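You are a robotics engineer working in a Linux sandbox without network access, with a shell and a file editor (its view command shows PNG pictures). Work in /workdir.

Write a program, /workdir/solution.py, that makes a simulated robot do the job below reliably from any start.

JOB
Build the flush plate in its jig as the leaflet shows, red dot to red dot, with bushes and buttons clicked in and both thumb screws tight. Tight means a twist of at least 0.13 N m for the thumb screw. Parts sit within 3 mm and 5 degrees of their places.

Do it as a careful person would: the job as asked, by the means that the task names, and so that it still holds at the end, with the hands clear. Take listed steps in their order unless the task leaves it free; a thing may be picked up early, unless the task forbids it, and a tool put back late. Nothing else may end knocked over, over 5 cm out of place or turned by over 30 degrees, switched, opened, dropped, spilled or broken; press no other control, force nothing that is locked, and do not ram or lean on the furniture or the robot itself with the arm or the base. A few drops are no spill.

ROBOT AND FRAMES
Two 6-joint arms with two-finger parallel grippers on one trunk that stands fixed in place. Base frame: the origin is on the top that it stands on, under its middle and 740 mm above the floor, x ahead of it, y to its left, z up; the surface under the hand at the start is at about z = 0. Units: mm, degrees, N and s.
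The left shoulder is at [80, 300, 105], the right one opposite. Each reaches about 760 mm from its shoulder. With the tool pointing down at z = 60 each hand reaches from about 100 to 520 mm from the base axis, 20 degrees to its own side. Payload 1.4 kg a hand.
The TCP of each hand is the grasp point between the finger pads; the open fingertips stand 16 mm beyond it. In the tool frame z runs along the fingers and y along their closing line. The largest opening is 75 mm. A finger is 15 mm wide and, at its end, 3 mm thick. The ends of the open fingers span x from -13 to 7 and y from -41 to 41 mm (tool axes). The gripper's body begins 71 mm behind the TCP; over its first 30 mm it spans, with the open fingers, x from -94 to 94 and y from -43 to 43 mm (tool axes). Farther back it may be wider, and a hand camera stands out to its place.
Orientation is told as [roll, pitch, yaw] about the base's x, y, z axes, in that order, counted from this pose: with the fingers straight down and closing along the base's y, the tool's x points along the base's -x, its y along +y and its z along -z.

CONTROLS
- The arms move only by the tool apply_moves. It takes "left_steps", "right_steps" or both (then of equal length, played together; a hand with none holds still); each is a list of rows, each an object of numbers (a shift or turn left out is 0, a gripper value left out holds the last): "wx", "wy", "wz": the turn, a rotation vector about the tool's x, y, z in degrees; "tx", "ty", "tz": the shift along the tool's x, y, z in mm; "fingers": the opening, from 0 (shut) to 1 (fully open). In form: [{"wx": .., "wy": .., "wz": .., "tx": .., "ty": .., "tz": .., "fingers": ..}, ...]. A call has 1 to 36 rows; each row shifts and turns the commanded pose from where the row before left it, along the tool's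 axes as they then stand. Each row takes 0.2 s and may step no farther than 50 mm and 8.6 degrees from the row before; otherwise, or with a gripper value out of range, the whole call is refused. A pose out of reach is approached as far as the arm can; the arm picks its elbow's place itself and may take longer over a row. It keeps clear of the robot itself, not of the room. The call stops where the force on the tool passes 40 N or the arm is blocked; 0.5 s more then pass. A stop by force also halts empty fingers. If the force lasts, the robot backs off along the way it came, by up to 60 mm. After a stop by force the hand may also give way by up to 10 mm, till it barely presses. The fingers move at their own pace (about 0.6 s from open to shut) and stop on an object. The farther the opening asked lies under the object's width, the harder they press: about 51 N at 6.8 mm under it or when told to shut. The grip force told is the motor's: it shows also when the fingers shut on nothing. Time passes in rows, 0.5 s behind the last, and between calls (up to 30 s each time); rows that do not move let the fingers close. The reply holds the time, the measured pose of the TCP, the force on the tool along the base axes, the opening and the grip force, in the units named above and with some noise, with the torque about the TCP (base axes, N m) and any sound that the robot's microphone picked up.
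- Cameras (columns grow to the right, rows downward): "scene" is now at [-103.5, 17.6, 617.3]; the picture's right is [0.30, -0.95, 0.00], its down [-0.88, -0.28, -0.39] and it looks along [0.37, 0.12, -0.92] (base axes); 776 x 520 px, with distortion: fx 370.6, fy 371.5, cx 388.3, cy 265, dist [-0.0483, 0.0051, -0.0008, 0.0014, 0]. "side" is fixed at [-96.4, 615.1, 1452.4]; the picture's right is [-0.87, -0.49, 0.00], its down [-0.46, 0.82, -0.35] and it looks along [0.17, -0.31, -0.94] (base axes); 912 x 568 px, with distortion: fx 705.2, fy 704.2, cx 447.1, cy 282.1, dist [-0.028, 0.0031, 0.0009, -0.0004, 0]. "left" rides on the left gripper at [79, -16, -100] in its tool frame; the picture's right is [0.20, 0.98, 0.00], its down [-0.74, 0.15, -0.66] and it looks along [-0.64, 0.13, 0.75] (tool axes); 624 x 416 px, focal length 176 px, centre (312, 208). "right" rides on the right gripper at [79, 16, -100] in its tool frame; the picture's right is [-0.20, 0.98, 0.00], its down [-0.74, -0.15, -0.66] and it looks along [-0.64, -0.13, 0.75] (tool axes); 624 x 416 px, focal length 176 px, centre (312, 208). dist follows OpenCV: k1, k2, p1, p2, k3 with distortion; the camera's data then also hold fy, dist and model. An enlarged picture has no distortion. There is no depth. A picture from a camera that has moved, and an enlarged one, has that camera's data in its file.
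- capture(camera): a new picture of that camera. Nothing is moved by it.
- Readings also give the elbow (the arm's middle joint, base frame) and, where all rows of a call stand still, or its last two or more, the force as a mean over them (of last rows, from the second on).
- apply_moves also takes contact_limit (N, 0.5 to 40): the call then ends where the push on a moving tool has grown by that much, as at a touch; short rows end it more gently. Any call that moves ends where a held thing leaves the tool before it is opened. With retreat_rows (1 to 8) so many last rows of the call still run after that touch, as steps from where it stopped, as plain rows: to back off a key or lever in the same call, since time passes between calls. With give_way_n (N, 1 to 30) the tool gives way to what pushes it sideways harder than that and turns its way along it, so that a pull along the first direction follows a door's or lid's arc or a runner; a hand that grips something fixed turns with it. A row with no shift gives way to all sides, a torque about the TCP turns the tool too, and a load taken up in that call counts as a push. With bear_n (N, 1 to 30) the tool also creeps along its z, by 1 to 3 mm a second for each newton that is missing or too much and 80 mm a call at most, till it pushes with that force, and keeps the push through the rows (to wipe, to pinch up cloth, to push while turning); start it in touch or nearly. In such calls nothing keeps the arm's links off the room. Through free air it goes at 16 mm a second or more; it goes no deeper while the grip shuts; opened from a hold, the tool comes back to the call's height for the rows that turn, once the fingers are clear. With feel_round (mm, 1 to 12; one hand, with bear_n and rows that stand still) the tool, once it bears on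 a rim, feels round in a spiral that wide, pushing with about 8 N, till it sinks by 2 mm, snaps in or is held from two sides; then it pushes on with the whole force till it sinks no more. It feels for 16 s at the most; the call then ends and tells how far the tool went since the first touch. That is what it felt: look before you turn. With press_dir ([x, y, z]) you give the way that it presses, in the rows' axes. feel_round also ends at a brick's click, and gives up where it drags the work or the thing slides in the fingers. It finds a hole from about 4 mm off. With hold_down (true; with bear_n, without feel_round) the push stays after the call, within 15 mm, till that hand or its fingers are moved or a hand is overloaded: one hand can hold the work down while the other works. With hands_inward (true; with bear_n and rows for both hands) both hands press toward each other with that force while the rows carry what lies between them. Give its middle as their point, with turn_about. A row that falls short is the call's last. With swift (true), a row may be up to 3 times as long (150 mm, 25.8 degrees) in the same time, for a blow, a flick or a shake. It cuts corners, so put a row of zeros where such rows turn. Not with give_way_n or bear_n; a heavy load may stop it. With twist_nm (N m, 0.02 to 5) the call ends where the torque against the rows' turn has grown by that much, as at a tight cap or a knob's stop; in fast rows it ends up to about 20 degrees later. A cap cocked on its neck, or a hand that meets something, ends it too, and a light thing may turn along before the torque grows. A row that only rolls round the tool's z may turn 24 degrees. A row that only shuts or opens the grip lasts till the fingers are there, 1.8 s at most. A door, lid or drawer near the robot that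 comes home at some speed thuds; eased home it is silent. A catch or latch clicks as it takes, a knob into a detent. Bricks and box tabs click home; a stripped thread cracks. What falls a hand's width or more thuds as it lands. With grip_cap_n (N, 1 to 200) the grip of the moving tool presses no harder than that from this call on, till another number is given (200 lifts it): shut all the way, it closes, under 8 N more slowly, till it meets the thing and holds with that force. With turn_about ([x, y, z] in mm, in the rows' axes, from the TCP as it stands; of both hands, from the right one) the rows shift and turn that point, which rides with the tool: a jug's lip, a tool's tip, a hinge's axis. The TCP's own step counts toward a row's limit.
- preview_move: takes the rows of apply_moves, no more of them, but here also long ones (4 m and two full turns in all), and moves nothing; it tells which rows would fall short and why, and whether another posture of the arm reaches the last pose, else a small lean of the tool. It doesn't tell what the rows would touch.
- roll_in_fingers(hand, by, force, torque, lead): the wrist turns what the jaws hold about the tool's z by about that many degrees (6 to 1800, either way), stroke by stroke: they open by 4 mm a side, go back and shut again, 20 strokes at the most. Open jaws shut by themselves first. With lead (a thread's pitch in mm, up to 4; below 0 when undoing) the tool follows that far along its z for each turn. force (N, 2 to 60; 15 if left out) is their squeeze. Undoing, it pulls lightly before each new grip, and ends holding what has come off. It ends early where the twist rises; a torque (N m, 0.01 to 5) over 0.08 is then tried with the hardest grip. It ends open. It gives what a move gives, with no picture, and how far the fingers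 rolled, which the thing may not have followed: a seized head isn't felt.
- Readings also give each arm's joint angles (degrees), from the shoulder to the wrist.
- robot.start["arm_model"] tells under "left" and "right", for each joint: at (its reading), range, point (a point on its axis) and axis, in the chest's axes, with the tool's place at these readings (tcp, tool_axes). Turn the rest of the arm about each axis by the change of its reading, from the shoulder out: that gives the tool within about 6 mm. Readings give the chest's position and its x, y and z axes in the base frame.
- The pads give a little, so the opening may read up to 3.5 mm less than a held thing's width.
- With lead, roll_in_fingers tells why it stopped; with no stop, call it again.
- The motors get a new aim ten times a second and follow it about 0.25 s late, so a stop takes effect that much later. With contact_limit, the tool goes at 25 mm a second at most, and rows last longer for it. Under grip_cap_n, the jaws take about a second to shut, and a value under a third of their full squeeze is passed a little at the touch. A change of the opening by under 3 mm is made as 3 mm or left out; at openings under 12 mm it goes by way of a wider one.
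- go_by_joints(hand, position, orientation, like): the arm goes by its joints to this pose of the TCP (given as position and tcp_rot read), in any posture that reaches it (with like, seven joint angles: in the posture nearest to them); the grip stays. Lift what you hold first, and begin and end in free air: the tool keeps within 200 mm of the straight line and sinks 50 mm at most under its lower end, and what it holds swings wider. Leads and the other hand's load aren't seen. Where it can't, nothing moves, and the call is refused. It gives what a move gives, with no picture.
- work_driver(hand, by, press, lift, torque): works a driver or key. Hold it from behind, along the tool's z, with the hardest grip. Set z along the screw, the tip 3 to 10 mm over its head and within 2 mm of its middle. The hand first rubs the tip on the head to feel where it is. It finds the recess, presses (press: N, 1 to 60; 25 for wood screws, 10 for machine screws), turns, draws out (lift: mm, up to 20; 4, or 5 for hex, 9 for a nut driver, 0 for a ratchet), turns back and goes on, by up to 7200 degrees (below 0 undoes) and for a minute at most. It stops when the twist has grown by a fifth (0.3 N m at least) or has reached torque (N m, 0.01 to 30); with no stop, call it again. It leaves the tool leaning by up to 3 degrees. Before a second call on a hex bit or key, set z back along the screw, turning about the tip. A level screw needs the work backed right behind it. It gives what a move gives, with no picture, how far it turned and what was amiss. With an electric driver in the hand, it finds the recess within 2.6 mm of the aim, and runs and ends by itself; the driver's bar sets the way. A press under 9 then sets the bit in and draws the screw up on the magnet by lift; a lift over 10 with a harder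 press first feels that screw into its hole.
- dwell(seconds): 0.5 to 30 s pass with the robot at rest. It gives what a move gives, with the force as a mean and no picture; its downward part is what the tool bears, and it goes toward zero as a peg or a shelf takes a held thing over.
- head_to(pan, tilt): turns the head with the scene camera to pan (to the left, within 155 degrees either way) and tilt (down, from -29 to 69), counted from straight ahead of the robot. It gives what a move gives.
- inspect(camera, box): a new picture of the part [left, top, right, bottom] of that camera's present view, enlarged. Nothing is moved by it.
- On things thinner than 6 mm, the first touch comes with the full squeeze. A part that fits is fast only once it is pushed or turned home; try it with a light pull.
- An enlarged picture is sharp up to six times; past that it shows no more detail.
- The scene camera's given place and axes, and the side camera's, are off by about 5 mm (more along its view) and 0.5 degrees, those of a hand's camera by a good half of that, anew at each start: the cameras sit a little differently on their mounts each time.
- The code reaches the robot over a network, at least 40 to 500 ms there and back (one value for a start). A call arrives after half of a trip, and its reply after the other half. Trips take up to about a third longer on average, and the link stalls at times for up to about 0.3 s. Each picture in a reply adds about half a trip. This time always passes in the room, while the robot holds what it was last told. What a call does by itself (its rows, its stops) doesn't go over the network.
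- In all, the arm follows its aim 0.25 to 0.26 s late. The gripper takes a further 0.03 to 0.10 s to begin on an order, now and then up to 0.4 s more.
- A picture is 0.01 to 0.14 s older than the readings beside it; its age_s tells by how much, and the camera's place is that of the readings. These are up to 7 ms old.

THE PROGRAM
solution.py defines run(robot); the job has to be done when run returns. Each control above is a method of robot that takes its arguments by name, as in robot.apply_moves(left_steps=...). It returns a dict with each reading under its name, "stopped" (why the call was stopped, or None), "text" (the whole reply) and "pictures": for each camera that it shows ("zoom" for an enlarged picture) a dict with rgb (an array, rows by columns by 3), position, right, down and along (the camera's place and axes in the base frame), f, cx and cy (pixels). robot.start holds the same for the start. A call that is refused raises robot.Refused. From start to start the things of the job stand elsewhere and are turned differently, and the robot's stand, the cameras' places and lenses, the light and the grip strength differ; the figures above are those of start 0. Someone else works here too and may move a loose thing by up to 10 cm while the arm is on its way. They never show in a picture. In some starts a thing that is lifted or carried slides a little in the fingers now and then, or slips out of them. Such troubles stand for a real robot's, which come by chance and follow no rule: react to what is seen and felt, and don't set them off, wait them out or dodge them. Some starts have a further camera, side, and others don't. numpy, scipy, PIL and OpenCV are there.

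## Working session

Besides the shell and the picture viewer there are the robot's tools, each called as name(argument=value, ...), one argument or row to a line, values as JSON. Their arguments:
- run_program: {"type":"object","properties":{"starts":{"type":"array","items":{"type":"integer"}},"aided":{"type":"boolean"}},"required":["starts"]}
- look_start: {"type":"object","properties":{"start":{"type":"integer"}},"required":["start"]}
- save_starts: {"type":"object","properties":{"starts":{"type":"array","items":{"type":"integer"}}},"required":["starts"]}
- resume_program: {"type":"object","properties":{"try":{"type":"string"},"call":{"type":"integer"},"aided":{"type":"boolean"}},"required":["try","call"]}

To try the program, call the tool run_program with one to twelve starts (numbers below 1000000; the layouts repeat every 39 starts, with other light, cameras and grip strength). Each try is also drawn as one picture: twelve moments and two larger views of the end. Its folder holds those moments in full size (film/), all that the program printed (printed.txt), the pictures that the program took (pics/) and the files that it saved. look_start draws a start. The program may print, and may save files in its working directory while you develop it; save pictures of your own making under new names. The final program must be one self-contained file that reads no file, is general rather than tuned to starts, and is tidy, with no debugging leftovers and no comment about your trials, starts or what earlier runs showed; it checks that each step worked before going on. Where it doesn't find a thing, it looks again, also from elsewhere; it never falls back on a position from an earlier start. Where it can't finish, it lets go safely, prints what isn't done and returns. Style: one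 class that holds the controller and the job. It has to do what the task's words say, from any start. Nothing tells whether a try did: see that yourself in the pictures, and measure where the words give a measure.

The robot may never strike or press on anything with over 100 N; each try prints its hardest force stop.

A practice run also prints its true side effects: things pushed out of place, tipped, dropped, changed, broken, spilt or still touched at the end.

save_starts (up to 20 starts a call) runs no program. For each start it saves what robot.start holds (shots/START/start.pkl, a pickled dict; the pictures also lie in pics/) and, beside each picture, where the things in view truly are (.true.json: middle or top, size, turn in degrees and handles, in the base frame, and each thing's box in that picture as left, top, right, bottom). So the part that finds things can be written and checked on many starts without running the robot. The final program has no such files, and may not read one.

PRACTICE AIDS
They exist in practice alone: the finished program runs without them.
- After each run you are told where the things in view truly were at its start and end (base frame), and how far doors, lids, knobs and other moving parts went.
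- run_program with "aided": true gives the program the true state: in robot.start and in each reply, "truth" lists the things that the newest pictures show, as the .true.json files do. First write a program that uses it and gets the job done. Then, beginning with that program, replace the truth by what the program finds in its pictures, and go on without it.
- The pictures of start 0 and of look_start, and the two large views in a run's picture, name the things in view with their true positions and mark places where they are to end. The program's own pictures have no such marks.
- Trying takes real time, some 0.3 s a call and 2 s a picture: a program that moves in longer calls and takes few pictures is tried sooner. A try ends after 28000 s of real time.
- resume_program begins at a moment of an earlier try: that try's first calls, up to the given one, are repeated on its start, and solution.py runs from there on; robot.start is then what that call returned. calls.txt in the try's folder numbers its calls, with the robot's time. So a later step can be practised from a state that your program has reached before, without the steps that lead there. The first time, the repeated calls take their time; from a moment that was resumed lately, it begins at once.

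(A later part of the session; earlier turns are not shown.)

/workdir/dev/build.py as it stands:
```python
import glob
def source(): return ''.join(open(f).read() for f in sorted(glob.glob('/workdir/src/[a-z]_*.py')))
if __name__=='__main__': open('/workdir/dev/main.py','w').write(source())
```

```bash
cd /workdir && cat src/a_head.py && cat src/c_parts.py
```

```text
"""Builds the flush plate in its jig with a two-armed robot.

Every part has a solid model. The models are fitted to the edges in the
pictures, and one Kalman filter keeps the poses of the parts together with the
errors of the arms and the cameras. Grasps and paths are planned against a
height map of what has been found. Lengths are in mm, angles in degrees, and a
pose is a 4 x 4 matrix.
"""
from functools import cache
from itertools import product
from types import SimpleNamespace

import cv2
import numpy as np
from numpy.linalg import cholesky, inv, norm
from scipy.ndimage import gaussian_filter1d
from scipy.spatial import ConvexHull
from scipy.spatial.transform import Rotation

X, Y, Z = 0, 1, 2


# Poses

def about(axis, degrees):
    """The pose (or poses) turned about one axis."""
    angle = np.radians(np.asarray(degrees, float))
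    i, j = (axis + 1) % 3, (axis + 2) % 3
    T = np.tile(np.eye(4), angle.shape + (1, 1))
    T[..., i, i] = T[..., j, j] = np.cos(angle)
    T[..., j, i], T[..., i, j] = np.sin(angle), -np.sin(angle)
    return T


def shift(x=0.0, y=0.0, z=0.0):
    """The pose (or poses) shifted without a turn."""
    offset = np.stack(np.broadcast_arrays(x, y, z), -1)
    T = np.tile(np.eye(4), offset.shape[:-1] + (1, 1))
    T[..., :3, 3] = offset
    return T


def pose(position, rotation):
    T = shift(*position)
    T[:3, :3] = rotation
    return T


def from_twist(twist):
    """The pose of a twist: a shift followed by a rotation vector."""
    return pose(twist[:3], Rotation.from_rotvec(twist[3:], degrees=True).as_matrix())


def to_twist(T):
    return np.r_[T[:3, 3], Rotation.from_matrix(T[:3, :3]).as_rotvec(degrees=True)]


def adjoint(T):
    """Carries a small twist from the frame T into the frame that T is given in."""
    R = T[:3, :3]
    return np.block([[R, np.radians(np.cross(T[:3, 3], R.T).T)], [np.zeros((3, 3)), R]])


def carry(T, points):
    """The points (n x 3) under the pose or poses T."""
    return np.asarray(points, float) @ np.swapaxes(T[..., :3, :3], -1, -2) + T[..., None, :3, 3]


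def from_segment(points, start, end):
    """Distances of points from the line segment between start and end."""
    line = end - start
    share = np.clip(((points - start) * line).sum(-1) / (line * line).sum(-1), 0, 1)
    return norm(points - start - share[..., None] * line, axis=-1)


# Solid models: unions of convex solids, each given by its corners

def box(x0, x1, y0, y1, z0, z1):
    return np.array(list(product((x0, x1), (y0, y1), (z0, z1))), float)


def lathe(profile, x=0.0, y=0.0, sides=24):
    """A round solid about a vertical axis, from (radius, height) pairs."""
    angle = np.arange(sides) * 2 * np.pi / sides
    ring = np.c_[np.cos(angle), np.sin(angle), 0 * angle] * 2 / (1 + np.cos(np.pi / sides))
    return np.vstack([radius * ring + (x, y, z) for radius, z in profile])


def capsule(start, end, radius):
    corners = np.array([c for c in product((-1, 0, 1), repeat=3) if any(c)])
    ball = radius * corners / norm(corners, axis=1)[:, None]
    return np.vstack([ball + start, ball + end])


def planes_of(solid):
    planes = ConvexHull(solid).equations
    return planes[np.unique(np.round(planes, 3) + 0.0, axis=0, return_index=True)[1]]


def model_of(solids, rings=(), step=4.0):
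    """Samples the edges of the solids and of level circles (x, y, z, radius).

    An edge sample holds its point, its direction, the normals of its two
    faces, whether it is sharp, and its weight.
    """
    rows = []
    for solid in solids:
        hull = ConvexHull(solid)
        for i, k in product(range(len(hull.neighbors)), range(3)):
            j = hull.neighbors[i, k]
            one, other = hull.equations[[i, j], :3]
            if j > i and one @ other < 0.9999:
                a, b = solid[np.delete(hull.simplices[i], k)]
                length = norm(b - a)
                count = max(1, round(length / step))
                tail = np.r_[(b - a) / length, one, other, one @ other < 0.85, min(1, length / step)]
                rows += [np.r_[a + (b - a) * (n + 0.5) / count, tail] for n in range(count)]
    edges = np.array(rows)
    hulls = [planes_of(solid) for solid in solids]
    for hull, (one, other) in product(hulls, ((6, 9), (9, 6))):
        probe = edges[:, :3] + 0.2 * edges[:, one:one + 3] - 0.1 * edges[:, other:other + 3]
        edges = edges[(probe @ hull[:, :3].T + hull[:, 3]).max(1) > 0]
    rows = list(edges)
    for x, y, z, radius in rings:
        for a in np.linspace(0, 2 * np.pi, max(12, round(2 * np.pi * radius / step)), endpoint=False):
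            c, s = np.cos(a), np.sin(a)
            rows.append(np.r_[x + radius * c, y + radius * s, z, -s, c, 0, 0, 0, 1, 0, 0, 1, 1, 1])
    corners = np.vstack(solids)
    middle, inner = (corners.min(0) + corners.max(0)) / 2, np.maximum(np.ptp(corners, axis=0) / 2 - 6, 0)
    girth = middle + inner * [(x, y, 0) for x in np.linspace(-1, 1, 2 + int(inner[X] / 20)) for y in (-1, 0, 1)]
    return SimpleNamespace(solids=solids, hulls=hulls, edges=np.array(rows), corners=corners, girth=girth,
                           middle=middle, radius=norm(corners - middle, axis=1).max(), rings=rings)


def hidden(points, eye, hulls):
    """Which points lie behind one of the hulls, as seen from the eye."""
    result = np.zeros(len(points), bool)
    for hull in hulls:
        near = points @ hull[:, :3].T + hull[:, 3] + 0.15
        far = hull[:, :3] @ eye + hull[:, 3] + 0.15
        if (far < 0).all():
            continue
        with np.errstate(divide="ignore", invalid="ignore"):
            crossing = near / (near - far)
        enter = np.where((near > 0) & (far <= 0), crossing, 0).max(1)
        leave = np.where((near <= 0) & (far > 0), crossing, 1).min(1)
        result |= (enter < leave) & ~((near > 0) & (far > 0)).any(1)
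    return result


# The parts. In the frame's axes x runs from the large compartment, by the red dot, to the small one.

JIG_TOP, RACK_TOP, FLOOR, PLATE_TOP = 18.0, 30.0, 4.0, 14.0
PEGS = list(product((-14, 40), (-18, 18)))
RACK_PEGS = [(x, 24) for x in (-100, -60, -20, 20)]


def jig_model():
    solids = [box(-160, 160, -80, 80, 0, JIG_TOP)]
    stop = [(out, JIG_TOP + up) for out, up in ((0, 0), (0, 7), (4, 11), (12, 11), (12, 0))]
    for a, b in product((-1, 1), repeat=2):
        solids.append(np.array([(100 * a + d, b * (50.6 + out), z) for d in (-12, 12) for out, z in stop]))
        solids.append(np.array([(a * (130.6 + out), 30 * b + d, z) for d in (-9, 9) for out, z in stop]))
    return model_of(solids, [(62, 0, JIG_TOP, 9), (-62, 0, JIG_TOP, 9), (-60, -66, JIG_TOP, 5.4)])


def rack_model():
    holes = [(-100 + 40 * n, -24, RACK_TOP, 6.6 if n < 2 else 3.7) for n in range(6)]
    pegs = [lathe([(4.3, RACK_TOP), (4.3, RACK_TOP + 11), (2.2, RACK_TOP + 15)], x, y, 12) for x, y in RACK_PEGS]
    model = model_of([box(-125, 125, -48, 48, 0, RACK_TOP)] + pegs, holes, 3)
    model.edges = model.edges[model.edges[:, Z] <= RACK_TOP]
    return model


def frame_model():
    solids = [box(-130, 130, -50, 50, 0, FLOOR), box(13.5, 20.5, -46, 46, 0, 22)]
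    solids += [lathe([(4.3, 0), (4.3, 15), (2.2, 19)], x, y, 16) for x, y in PEGS]
    rings = [(-60, -34, FLOOR, 5)]
    for a in (-1, 1):
        solids += [box(-130, 130, 46 * a, 50 * a, 0, 22), box(126 * a, 130 * a, -46, 46, 0, 22),
                   box(94.6 * a, 98.6 * a, -26, 26, 0, 22), lathe([(8, 0), (8, 22)], 114 * a)]
        rings += [(62 * a, 0, FLOOR, 6.5), (114 * a, 0, 22, 3.2)]
        for b in (-1, 1):
            solids.append(box(78 * a, 92 * a, 7 * b, 12 * b, 0, 25))
            prong = ((3, 25), (3, 30), (5.7, 33), (7, 33), (7, 25))
            solids += [np.array([(85 * a + c * out, b * y, z) for y in (7, 12) for out, z in prong]) for c in (-1, 1)]
    return model_of(solids, rings, 3)


def plate_model():
    solids = [box(-135, -98, -30, 30, 6, 14), box(12, 22, -30, 30, 6, 14), box(98, 135, -30, 30, 6, 14)]
    for a in (-1, 1):
        solids += [box(-135, 135, 30 * a, 51 * a, 6, 14), box(-135, 135, 51 * a, 55 * a, 0, 14),
                   box(131 * a, 135 * a, -51, 51, 0, 14)]
    return model_of(solids, [(114, 0, 14, 3.7), (-114, 0, 14, 3.7)])


def grasps_of(points, headings, width, tilts, depths, cost=0.0):
    """Tool poses in a part's frame that pinch it at a point, so far above the finger tips.

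    The tool closes level, across the heading, and tilts about its closing line.
    """
    grasps = []
    for point, heading, tilt, depth, side in product(points, headings, tilts, depths, (0.5, 3.0)):
        T = shift(*point) @ about(Z, heading) @ DOWN @ about(Y, tilt) @ shift(-side, 0, depth - FINGER_TIP)
        grasps.append(SimpleNamespace(T=T, width=width, cost=cost + 0.2 * (max(depths) - depth) + 0.1 * side))
    return grasps


def pierces(points, model):
    return any(((points @ hull[:, :3].T + hull[:, 3]).max(1) < 0).any() for hull in model.hulls)


def set_down(model, T):
    """The pose T, shifted so that the model stands on the origin."""
    return shift(*-carry(T, [model.middle])[0, :2], -carry(T, model.corners)[:, Z].min()) @ T


def kind_of(model, colour, rests, grasps=(), spins=1, entry=0, early=0, squeeze=30, support=0.45, merit=0.66,
            hangs=False, leans=(), dot=None, mirror=None):
    """A kind of part.

    rests: the ways it can lie on a level surface; spins: its symmetry about z;
    entry: how far it goes straight down into its place; early: how far above
    its place it may be let go; squeeze: the grip in N; support: the share of
    its edges that a picture of it shows at least; merit: how well a picture
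    has to fit it to be recognised; hangs: whether it can hang by its head in a
    hole or on an edge; leans: the tilts at which it may lean on an edge; dot: where its
    red dot is; mirror: its top face, if that mirrors the table when it lies.
    """
    grasps = [g for g in grasps if not pierces(carry(g.T @ shift(z=1.5), finger_points(g.width + 1.5)), model)]
    rests, leans = [set_down(model, T) for T in rests], [set_down(model, about(Y, tilt)) for tilt in leans]
    return SimpleNamespace(model=model, colour=colour, rests=rests, spins=about(Z, np.arange(0, 360, 360 / spins)),
                           grasps=np.array([g.T for g in grasps]), widths=np.array([g.width for g in grasps]),
                           costs=np.array([g.cost for g in grasps]), entry=entry, early=early, squeeze=squeeze,
                           support=support, merit=merit, hangs=hangs, leans=leans, dot=dot, mirror=mirror)


def all_kinds():
    up, over, lying = np.eye(4), about(Y, 180), about(Y, 90)
    some, any_tilt = np.arange(-45, 46, 7.5), np.arange(-180, 180, 7.5)
    across, along = (0, 180), (90, 270)
    bush = model_of([lathe([(8.96, 0.05), (8.96, 9.93)]), lathe([(4.6, -8), (6, -5), (6, 0)])], [(0, 0, 8.5, 3.5)], 1.5)
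    bush.hulls[0] = planes_of(lathe([(9, 0), (9, 8.5)]))
    rod = model_of([lathe([(6.92, 0.1), (6.92, 8.85)]), lathe([(1.4, -26), (3, -23), (3, 0)], sides=16)], step=1.5)
    screw = model_of([lathe([(11.1, 0), (11.1, 10.4), (10.7, 11.3), (9.9, 12)]),
                      lathe([(1.4, -18), (3, -16), (3, 0)], sides=16)], step=1.5)
    spring = model_of([lathe([(5.8, 0), (6.3, 1.2), (6.3, 29.4)])], [(0, 0, 29.6, 5)], 1.5)
    pins = carry(about(X, 90), lathe([(2.3, -12), (2.3, 12)], sides=16))
    rocker = model_of([box(-33.1, 4.7, -5.9, 5.9, -4.42, 4.4), pins], step=1.5)
    kinds = {
        "jig": kind_of(jig_model(), "wood", [up], dot=(-60, -66, JIG_TOP)),
        "rack": kind_of(rack_model(), "wood", [up]),
        "frame": kind_of(frame_model(), "grey", [up],
                         grasps_of([(17, 0, 16)], along, 7, some, (7,))
                         + grasps_of([(-3, -48, 16), (-3, 48, 16)], across, 4, some, (6,), 3),
                         entry=12, squeeze=60, dot=(-60, -34, FLOOR)),
        "plate": kind_of(plate_model(), "grey", [up],
                         grasps_of([(17, 0, 10)], along, 10, some, (5,))
                         + grasps_of(product((-35, 0, 17), (-42.5, 42.5), (9,)), across, 25, some, (5,), 3),
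                         entry=14, squeeze=60),
        "bush": kind_of(bush, "grey", [up, over, lying, about(Y, 64)],
                        grasps_of([(0, 0, 7.5)], (0,), 18, any_tilt, (3, 4)),
                        spins=24, entry=8, squeeze=60, hangs=True),
        "rocker": kind_of(rocker, "orange", [up],
                          grasps_of([(-21, 0, 2.5), (-26, 0, 2.5)], across, 12, some, (2, 3.5, 5))
                          + grasps_of([(-14.2, 0, 2.5)], along, 38, some, (2, 3.5, 5), 2), entry=8, merit=0.55),
        "spring": kind_of(spring, "grey", [up, lying], grasps_of([(0, 0, 26)], (0,), 14, any_tilt, (3.5, 5)),
                          spins=24, entry=15, early=5, squeeze=20, support=0.35),
        "screw": kind_of(screw, "grey", [lying, over],
                         grasps_of([(0, 0, 6)], (0,), 22, any_tilt, (3.5, 5.5))
                         + grasps_of([(0, 0, -9), (0, 0, -12)], (0,), 6, any_tilt, (3.5,), 1.5),
                         spins=24, entry=12, early=4, support=0.35, merit=0.53, hangs=True, leans=(35, 55),
                         mirror=lathe([(10, 12)])),
    }
    for colour in ("blue", "green"):
        kinds[colour + " rod"] = kind_of(
            rod, colour, [about(Y, 80), over],
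            grasps_of([(0, 0, 4.5)], (0,), 14, any_tilt, (2.5, 3.5, 5))
            + grasps_of([(0, 0, -9)], (0,), 6, any_tilt, (2, 3.5), 1.5),
            spins=24, entry=26, early=12, merit=0.55, hangs=True, leans=(35, 55))
    for size, half in (("large", 54.1), ("small", 37.1)):
        kinds[size + " button"] = kind_of(
            model_of([box(-half, half, -29.1, 29.1, 0.2, 15.7)], step=3), "grey", [up],
            grasps_of([(0, 0, 13)], (0,), 59, some, (3, 4.5)), spins=2, entry=11.5, early=2, squeeze=40)
    return kinds


def rests_of(rests, kind, step=10):
    """These poses of a part at the origin, turned in steps of so many degrees."""
    poses = []
    for rest in rests:
        period = 360 / len(kind.spins) if abs(rest[Z, Z]) > 0.9 else 360
        poses += list(about(Z, np.arange(0, period if period > 90 else 1, step)) @ rest)
    return poses


def resting(kind, sideways=50.0, turn=30.0):
    """The doubt of a part's pose on a level surface."""
    tilt = np.degrees(0.4 / kind.model.radius)
    return sideways, sideways, 0.3, tilt, tilt, turn


def first_doubt(kind, T):
    """The doubt of a part that has just been found at T, where it may be leaning on something."""
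    return (50, 50, 1.5, 10, 10, 30) if 0.4 < T[Z, Z] < 0.95 else resting(kind)


KINDS = all_kinds()
# Kinds that look alike from afar are told apart together, the big ones first.
BIG = (("jig", "rack"), ("frame", "plate", "large button", "small button"))
SMALL = (("rocker",), ("blue rod",), ("green rod",), ("bush", "screw", "spring"))
# The leaflet's stages: in each, the parts, what they go into, and their places there.
LEAFLET = ([("frame", "jig", shift(z=JIG_TOP))],
           [("bush", "frame", shift(x, 0, FLOOR)) for x in (-62, 62)],
           [("blue rod", "frame", shift(-62, 0, FLOOR + 10)), ("green rod", "frame", shift(62, 0, FLOOR + 10))],
           [("rocker", "frame", about(Z, turn) @ shift(85, 0, 27.5)) for turn in (180, 0)],
           [("spring", "frame", shift(x, y, FLOOR)) for x, y in PEGS],
           [("plate", "frame", shift(z=16))],
           [("screw", "plate", shift(x, 0, PLATE_TOP + 6)) for x in (-114, 114)],
           [("large button", "plate", shift(-43, 0, 7)), ("small button", "plate", shift(60, 0, 7))])
# The parts that click home: the height of their top, and how far apart the fingers press on it.
CLICKS = {"bush": (10, 8), "large button": (16, 30), "small button": (16, 30)}

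# The maps of the room, seen from above.
CELL = 5
ROOM_X, ROOM_Y = np.arange(-500, 1100, CELL), np.arange(-1300, 1300, CELL)
CORNER = np.array([ROOM_X[0], ROOM_Y[0]])


def read_map(grid, points, cell=1):
    """The values of a map of the room under the points."""
    at = np.rint(np.nan_to_num(points[..., :2] - CORNER) / cell).astype(int)
    return grid[np.clip(at[..., Y], 0, grid.shape[0] - 1), np.clip(at[..., X], 0, grid.shape[1] - 1)]


def disc(diameter):
    return cv2.getStructuringElement(cv2.MORPH_ELLIPSE, (diameter // CELL | 1,) * 2)


SLACK = (0.3, 0.3, 0.35, 0.5, 0.5, 0.5)
PICTURE_NOISE = (0.12, 0.12, 0.12, 0.05, 0.05, 0.05)
IN_HAND = (0.7, 0.3, 0.7, 1.2, 1.5, 1.2)
SLIDE = (0.3, 0.3, 0.3, 0.5, 0.5, 0.5)
SLIP = (3, 0.3, 3, 1, 8, 1)
NUDGE = (2, 2, 0, 0, 0, 0.7)
PLAY = (0.4, 0.4, 0, 0, 0, 0.15)
DEPTH_DOUBT = 0.015
# The costs of laying a part down on the way, and of doing so where that is not known to help.
DETOUR, DEAD_END = 2.5, 15
LEAFLET_LEAN = 0.42
TWIST = 0.16
HOVER = 55
PECKS = ((0, 0), (2, 0), (-2, 0), (0, 1.5), (0, -1.5), (4, 0), (-4, 0), (2.5, 2), (-2.5, -2), (2.5, -2), (-2.5, 2))
PARKING = (62, 5)
# Pushing with the edges of both fingers or with the back of one: the opening, the tool's rolls,
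# the share of the thing's height that the finger tips keep over the floor, and a cost.
PUSHERS = ((8, (0, 180), 0, 0), (0, (90, 270), 0, 0.5), (0, (90, 270), 0.6, 1.5))
FOLDED = np.array([0, -35, 120, 70, 0, 0], float)
```

```bash
cd /workdir && cat dev/hooks.py && cat dev/head.txt && cat dev/replay.py && ls runs | tail -30
```

```text
import sys, os, pickle, time, traceback, functools, json
sys.path.insert(0,'/workdir/dev')
import build, types
M=types.ModuleType('main'); sys.modules['main']=M
SRC=build.source().replace('                if merit > kind.merit','                NOTE(merit,name,score,T[2,2])\n                if merit > kind.merit'); M.NOTE=lambda *a:N['merits'].append(a); open('main_src.py','w').write(SRC); exec(compile(SRC,os.path.abspath('main_src.py'),'exec'),M.__dict__)
from main import *
STEPS=[s for g in LEAFLET for s in g]
cv2.setNumThreads(1)
np.set_printoptions(precision=1,suppress=True,linewidth=200)
LOG=open('log.txt','w'); REC=open('rec.pkl','wb'); N=dict(calls=0,pic=0); CUR=[None]
def log(*a):
    b=CUR[0]; print(f"[{N['calls']:4d} {b.reply['clock'] if b else 0:6.1f}]",*a,file=LOG,flush=True)
class Spy:
    def __init__(s,robot): s._r=robot; s.start=robot.start; s.Refused=robot.Refused
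    def __getattr__(s,k):
        f=getattr(s._r,k)
        def g(**kw):
            if N['calls']>N.get('limit',1400): raise KeyError('too many calls')
            N['calls']+=1; r=f(**kw)
            if 'truth' in r: N['truth']=r['truth']
            pickle.dump((k,kw,{a:({c:{x:y for x,y in p.items() if x!='rgb'} for c,p in v.items()} if a=='pictures' else v) for a,v in r.items() if a not in('text','arm_model')}),REC); REC.flush()
            if k=='preview_move':
                if 'every row' not in r['text']: log('  PREVIEW',r['text'][:120])
            elif k not in('capture','inspect','head_to'):
                h=kw.get('hand') or('left' if 'left_steps' in kw else 'right')
                extra={a:b for a,b in r.items() if a not in s.start and a not in('truth',) and 'joints allow' not in a and 'mean force' not in a}
                opts={a:b for a,b in kw.items() if not a.endswith('_steps') and a not in('hand','press_dir')}
                rows=kw.get(h+'_steps',[])
                log(' ',k[:5],h[0],len(rows),opts or '',f"f={rows[0]['fingers']*75:.0f}" if rows and 'fingers' in rows[0] else '','->',np.array(r[h+'_position']),'F',np.array(r[h+'_force']),'w',r[h+'_grip_width'],r[h+'_grip_force'],r['stopped'] or '',extra or '')
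            return r
        return g
_view_of=M.view_of
def view_of2(pic,cam,cast):
    v=_view_of(pic,cam,cast); N['pic']+=1; v.n=N['calls']; v.im=pic['rgb'][:,:,::-1].copy(); return v
M.view_of=view_of2
def overlay(view,model,T,colour,blk=()):
    for u in project(view,carry(T,visible_edges(view,model,T,blk)[:,:3])): cv2.circle(view.im,tuple(np.round(u*16).astype(int)),14,colour,-1,cv2.LINE_AA,4)
    os.makedirs('o',exist_ok=True); cv2.imwrite(f'o/{view.n:04d}.jpg',view.im,[1,92])
def short(T): 
    return f"{T[:3,3]} tilt {np.degrees(np.arccos(np.clip(T[2,2],-1,1))):.1f} yaw {np.degrees(np.arctan2(T[1,0],T[0,0])) if abs(T[2,2])>.7 else np.degrees(np.arctan2(T[1,2],T[0,2])):.1f}"
def wrap(name):
    def deco(post):
        f=getattr(Builder,name)
        @functools.wraps(f)
        def g(self,*a,**k): return post(f,self,*a,**k)
        setattr(Builder,name,g)
    return deco
@wrap('__init__')
def _(f,self,robot): CUR[0]=None; f(self,robot); CUR[0]=self
@wrap('match')
def _(f,self,view,thing,*a,**k):
    if not hasattr(thing,'hand'): thing.hand=None
    r=f(self,view,thing,*a,**k); N['fit']=r; N.setdefault('fits',[]).append(r); r.eye=view.eye.copy(); return r
@wrap('observe')
def _(f,self,view,thing,*a,**k):
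    N['fits']=[]; r=f(self,view,thing,*a,**k); fit=N['fits'][0]
    if len(N['fits'])>1 and (N['fit'].support>fit.support+.08 or fit.x@fit.x>40): log('SLID',thing.name,f'{fit.support:.2f} chi {fit.x@fit.x:.0f} -> {N["fit"].support:.2f}'); fit=N['fit']
    view.eye=fit.eye
    overlay(view,thing.kind.model,fit.T,(255,255,0) if r else (0,0,255),self.blockers(view,thing,fit.T)); view.eye=self.eye(view)
    log('see',view.camera[0],thing.name,'held' if thing.hand else '','OK' if r else 'NO',f'sup {fit.support:.2f} seen {fit.seen:.2f} chi {fit.x@fit.x:.1f} d',fit.x@fit.basis,short(self.where(thing)))
    return r
@wrap('recognise')
def _(f,self,view,hint,names):
    N['merits']=[]; r=f(self,view,hint,names); log('recognise',view.n,hint[:2],names[0],'->',r[0],short(r[1]) if r[0] else '',' '.join(f'{n}:{m:.2f}({a:.2f},{z:.0f})' for m,n,a,z in sorted(N['merits'])[::-1][:3])); os.makedirs('o',exist_ok=True); cv2.imwrite(f'o/{view.n:04d}.jpg',view.im,[1,92]); return r
@wrap('take')
def _(f,self,p):
    thing=p.thing; T=thing.T@p.grasp
    log('PLAN',thing.name,short(thing.T),p.hand,f'cost {p.cost:.1f} rise {p.rise:.0f} w {p.width} q',self.posture(p.hand,T).round(),'tilt',round(np.degrees(np.arccos(-T[2,2]))),'via '+short(p.stop[1]) if p.stop is not None else ''); return f(self,p)
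@wrap('shove')
def _(f,self,p):
    thing=p.thing; log('SHOVE',thing.name,short(thing.T),p.hand,f'cost {p.cost:.1f} q',self.posture(p.hand,p.start).round(),'tilt',round(np.degrees(np.arccos(-p.start[2,2]))),p.start[:3,3],'->',p.end[:3,3]); f(self,p); log('SHOVED',short(thing.T) if thing.T is not None else None)
def dump(b,name):
    d={k:v for k,v in b.__dict__.items() if k not in('robot','heights','reply','things','jig','rack','frame','plate','lenses','stages')}
    d['stages']=[[(st.thing.block if st.thing else None,st.fast) for st in g] for g in b.stages]
    d['things']=[{k:(v.block if k=='base' and v else v) for k,v in t.__dict__.items() if k!='kind'} for t in b.things]
    d['lenses']={c:SimpleNamespace(**{k:x for k,x in v.__dict__.items() if k not in('tone','classes','im')}) for c,v in b.lenses.items()}
    d['reply']={k:v for k,v in b.reply.items() if k not in('pictures','arm_model')}
    import gzip; pickle.dump(d,gzip.open(name,'wb',1))
def restore(b,name):
    import gzip; d=pickle.load(gzip.open(name))
    for t,e in zip(b.things,d.pop('things')):
        t.__dict__.update(e)
        if t.base is not None: t.base=b.things[t.base if isinstance(t.base,int) else t.base.block]
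    for g,e in zip(b.stages,d.pop('stages',[])):
        for st,(k,f) in zip(g,e): st.thing,st.fast=None if k is None else b.things[k],f
    if 'root' not in d:
        P=d.pop('P'); blocks=d.pop('blocks'); b.root=dict(ROOT)
        for k,u in blocks.items():
            for l,v in blocks.items(): b.P[b.blocks[k],b.blocks[l]]=P[u,v]
        for h in HANDS: r=b.blocks['root',h]; b.P[r]=0; b.P[:,r]=0; b.P[r,r]=np.eye(6)*1e-6
    b.__dict__.update(d)
def maps(b,name):
    b.map_heights(); h=b.heights[1][::5,::5]
    im=np.dstack([b.not_green*90+(b.room<1)*80,b.green*110+b.table*40,np.clip(h*5.,0,255)+(h>0)*60]).clip(0,255).astype(np.uint8)
    cv2.imwrite(name,im.transpose(1,0,2)[::-1,::-1])
def blank(start=0):
    st=pickle.load(open(f'/workdir/shots/{start}/start.pkl','rb'))
    return Builder(SimpleNamespace(start=st))
def load_pic(f):
    d=json.load(open(f[:-4]+'.json')); d['rgb']=cv2.imread(f)[:,:,::-1].copy(); return d
def resumed(robot,pkl):
    """Builder restored from a dump; the resumed robot.start supplies the readings."""
    st=pickle.load(open('/workdir/shots/0/start.pkl','rb'))
    spy=Spy(robot); real=spy.start; spy.start=st; b=Builder(spy); spy.start=real
    restore(b,'/workdir/runs/'+pkl)
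    if 'left_position' in real: b.reply=real
    N['calls']=b.__dict__.get('ncalls',0)
    return b
_dump=dump
def dump(b,name): b.ncalls=N['calls']; _dump(b,name); log('DUMP',name)
def rel(b,thing,base,place):
    T=inv(base.T@place)@b.where(thing); return f"{T[:3,3]} tilt {np.degrees(np.arccos(min(1,T[2,2]))):.1f} yaw {np.degrees(np.arctan2(T[1,0],T[0,0])):.1f}"
def guard(f):
    def run(robot):
        try: f(robot)
        except Exception as e: print(repr(e)[:100]); log('CRASH',traceback.format_exc()[-700:]); dump(CUR[0],'crash.pkl')
        print('cpu',round(time.process_time()),'calls',N['calls'])
    return run
@wrap('sink')
def _(f,self,hand,T,early):
    a=self.tool(hand)[:3,3]-T[:3,3]; r=f(self,hand,T,early); log('SINK',self.held(hand).name,r,'from',a,'to',self.tool(hand)[:3,3]-T[:3,3],'early',early); return r
@wrap('aim')
def _(f,self,hand,base,place):
    r=f(self,hand,base,place); t=self.held(hand)
    if 'truth' in N and base is not self.jig:
        L=N['truth'] if isinstance(N['truth'],list) else N['truth']['things']
        for u in L: N[u['name']]=np.array(u['centre'])
        u=min(L,key=lambda u:norm(u['centre']-self.middle(t))+100*(t.name.split()[-1] not in u['name']))
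        e=self.middle(t)-self.middle(base)-(u['centre']-N['back frame' if base is self.frame else 'face plate'])
        ray=self.middle(t)-(self.tool(hand)@self.brackets[hand])[:3,3]; ray/=norm(ray)
        log('TRUTH',t.name,hand[0],'est-true',e,f'deep {e@ray:.1f} side {norm(e-ray*(e@ray)):.1f}','tilt',u['tilt'],short(self.where(t)).split('tilt')[1][:5])
    return r
def note(task,trouble):
    log('SETBACK',task,':',trouble); N['setbacks']=N.get('setbacks',0)+1
    if N['setbacks']>N.get('most',6): raise KeyError('too many setbacks')
Builder.note=staticmethod(note)
def job(name):
    @wrap(name)
    def _(f,self,*a):
        log('STEP',name,a[0].name if a else ''); f(self,*a)
        log('DONE',name,*((a[0].name,a[0].fast,rel(self,a[0].thing,a[0].base,a[0].place)) if a else ('lost',[t.name for t in self.lost()])))
        dump(self,f"c{N['calls']}.pkl")
for name in('survey','fit','click','tighten','review'): job(name)
@wrap('sits')
def _(f,self,hand,step):
    r=f(self,hand,step)
    if not r: log('SITS',step.name,r,rel(self,step.thing,step.base,step.place))
    return r
def full(robot):
    b=Builder(Spy(robot)); b.work()
@wrap('follow')
def _(f,self,hand,waypoints,*a,**k):
    q0=self.joints(hand); l0=self.lead[hand].copy(); r=f(self,hand,waypoints,*a,**k)
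    pickle.dump(('follow',dict(hand=hand,q0=q0,l0=l0,goal=waypoints[-1],q1=self.joints(hand),l1=self.lead[hand].copy(),n=N['calls'],prev=waypoints[-2] if len(waypoints)>1 else q0),{}),REC); return r
NAMES={'back frame':'frame','face plate':'plate','blue push rod':'blue rod','green push rod':'green rod','guide bush':'bush','thumb screw':'screw'}
def survey_only(robot):
    b=Builder(Spy(robot)); b.survey(); dump(b,'survey.pkl'); print('lost',[t.name for t in b.lost()])
import os; os.environ['OPENBLAS_NUM_THREADS']='1'; os.environ['OMP_NUM_THREADS']='1'
import sys; sys.path.insert(0,'/workdir/dev')
from hooks import *
import sys; sys.path.insert(0,'/workdir/dev')
from hooks import *
import glob
def records(run):
    F=open(f'/workdir/runs/{run}/rec.pkl','rb'); out=[]
    while True:
        try: e=pickle.load(F)
        except Exception: return out
        if e[0]!='follow': out.append(e)
def pictures(run,first=0):
    """call number -> (reply, picture, camera)"""
    R=records(run); files=[f for f in sorted(glob.glob(f'/workdir/runs/{run}/pics/*.png'),key=lambda f:int(f.split('/')[-1].split('_')[0])) if '/000_' not in f]
    out={}; reply=None; k=0
    for n,(name,kw,r) in enumerate(R,first+1):
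        if 'left_position' in r and name not in('capture','inspect'): reply=r
        if name in('capture','inspect'):
            p=list(r['pictures'].values())[0]
            for j in range(k,min(k+3,len(files))):
                js=json.load(open(files[j][:-4]+'.json'))
                if abs(js['f']-p['f'])<.2 and abs(js['cx']-p['cx'])<.2 and norm(np.array(js['position'])-p['position'])<.3:
                    out[n]=(reply,files[j],kw['camera'],p); k=j+1; break
    return out
def dumps(run): return {int(f.split('/c')[-1][:-4]):f for f in sorted(glob.glob(f'/workdir/runs/{run}/c[0-9]*.pkl'),key=lambda f:int(f.split('/c')[-1][:-4]))}
def view_at(b,P,n):
    reply,f,cam,p=P[n]; b.reply=reply; p=dict(p); p['rgb']=cv2.imread(f)[:,:,::-1].copy()
    v=M.view_of(p,cam,b.casts[cam]); v.n=n
    for h in HANDS: b.forget_slack(h)
    v.eye=b.eye(v); return v
042_start180
042_start182
042_start185
042_start189
042_start192
042_start193
043_start195
043_start197
043_start199
043_start200
043_start202
043_start205
043_start206
043_start211
043_start217
043_start221
043_start228
043_start231
044_start234
044_start243
044_start246
044_start247
044_start248
044_start251
044_start252
044_start254
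044_start255
044_start257
044_start259
044_start261
```

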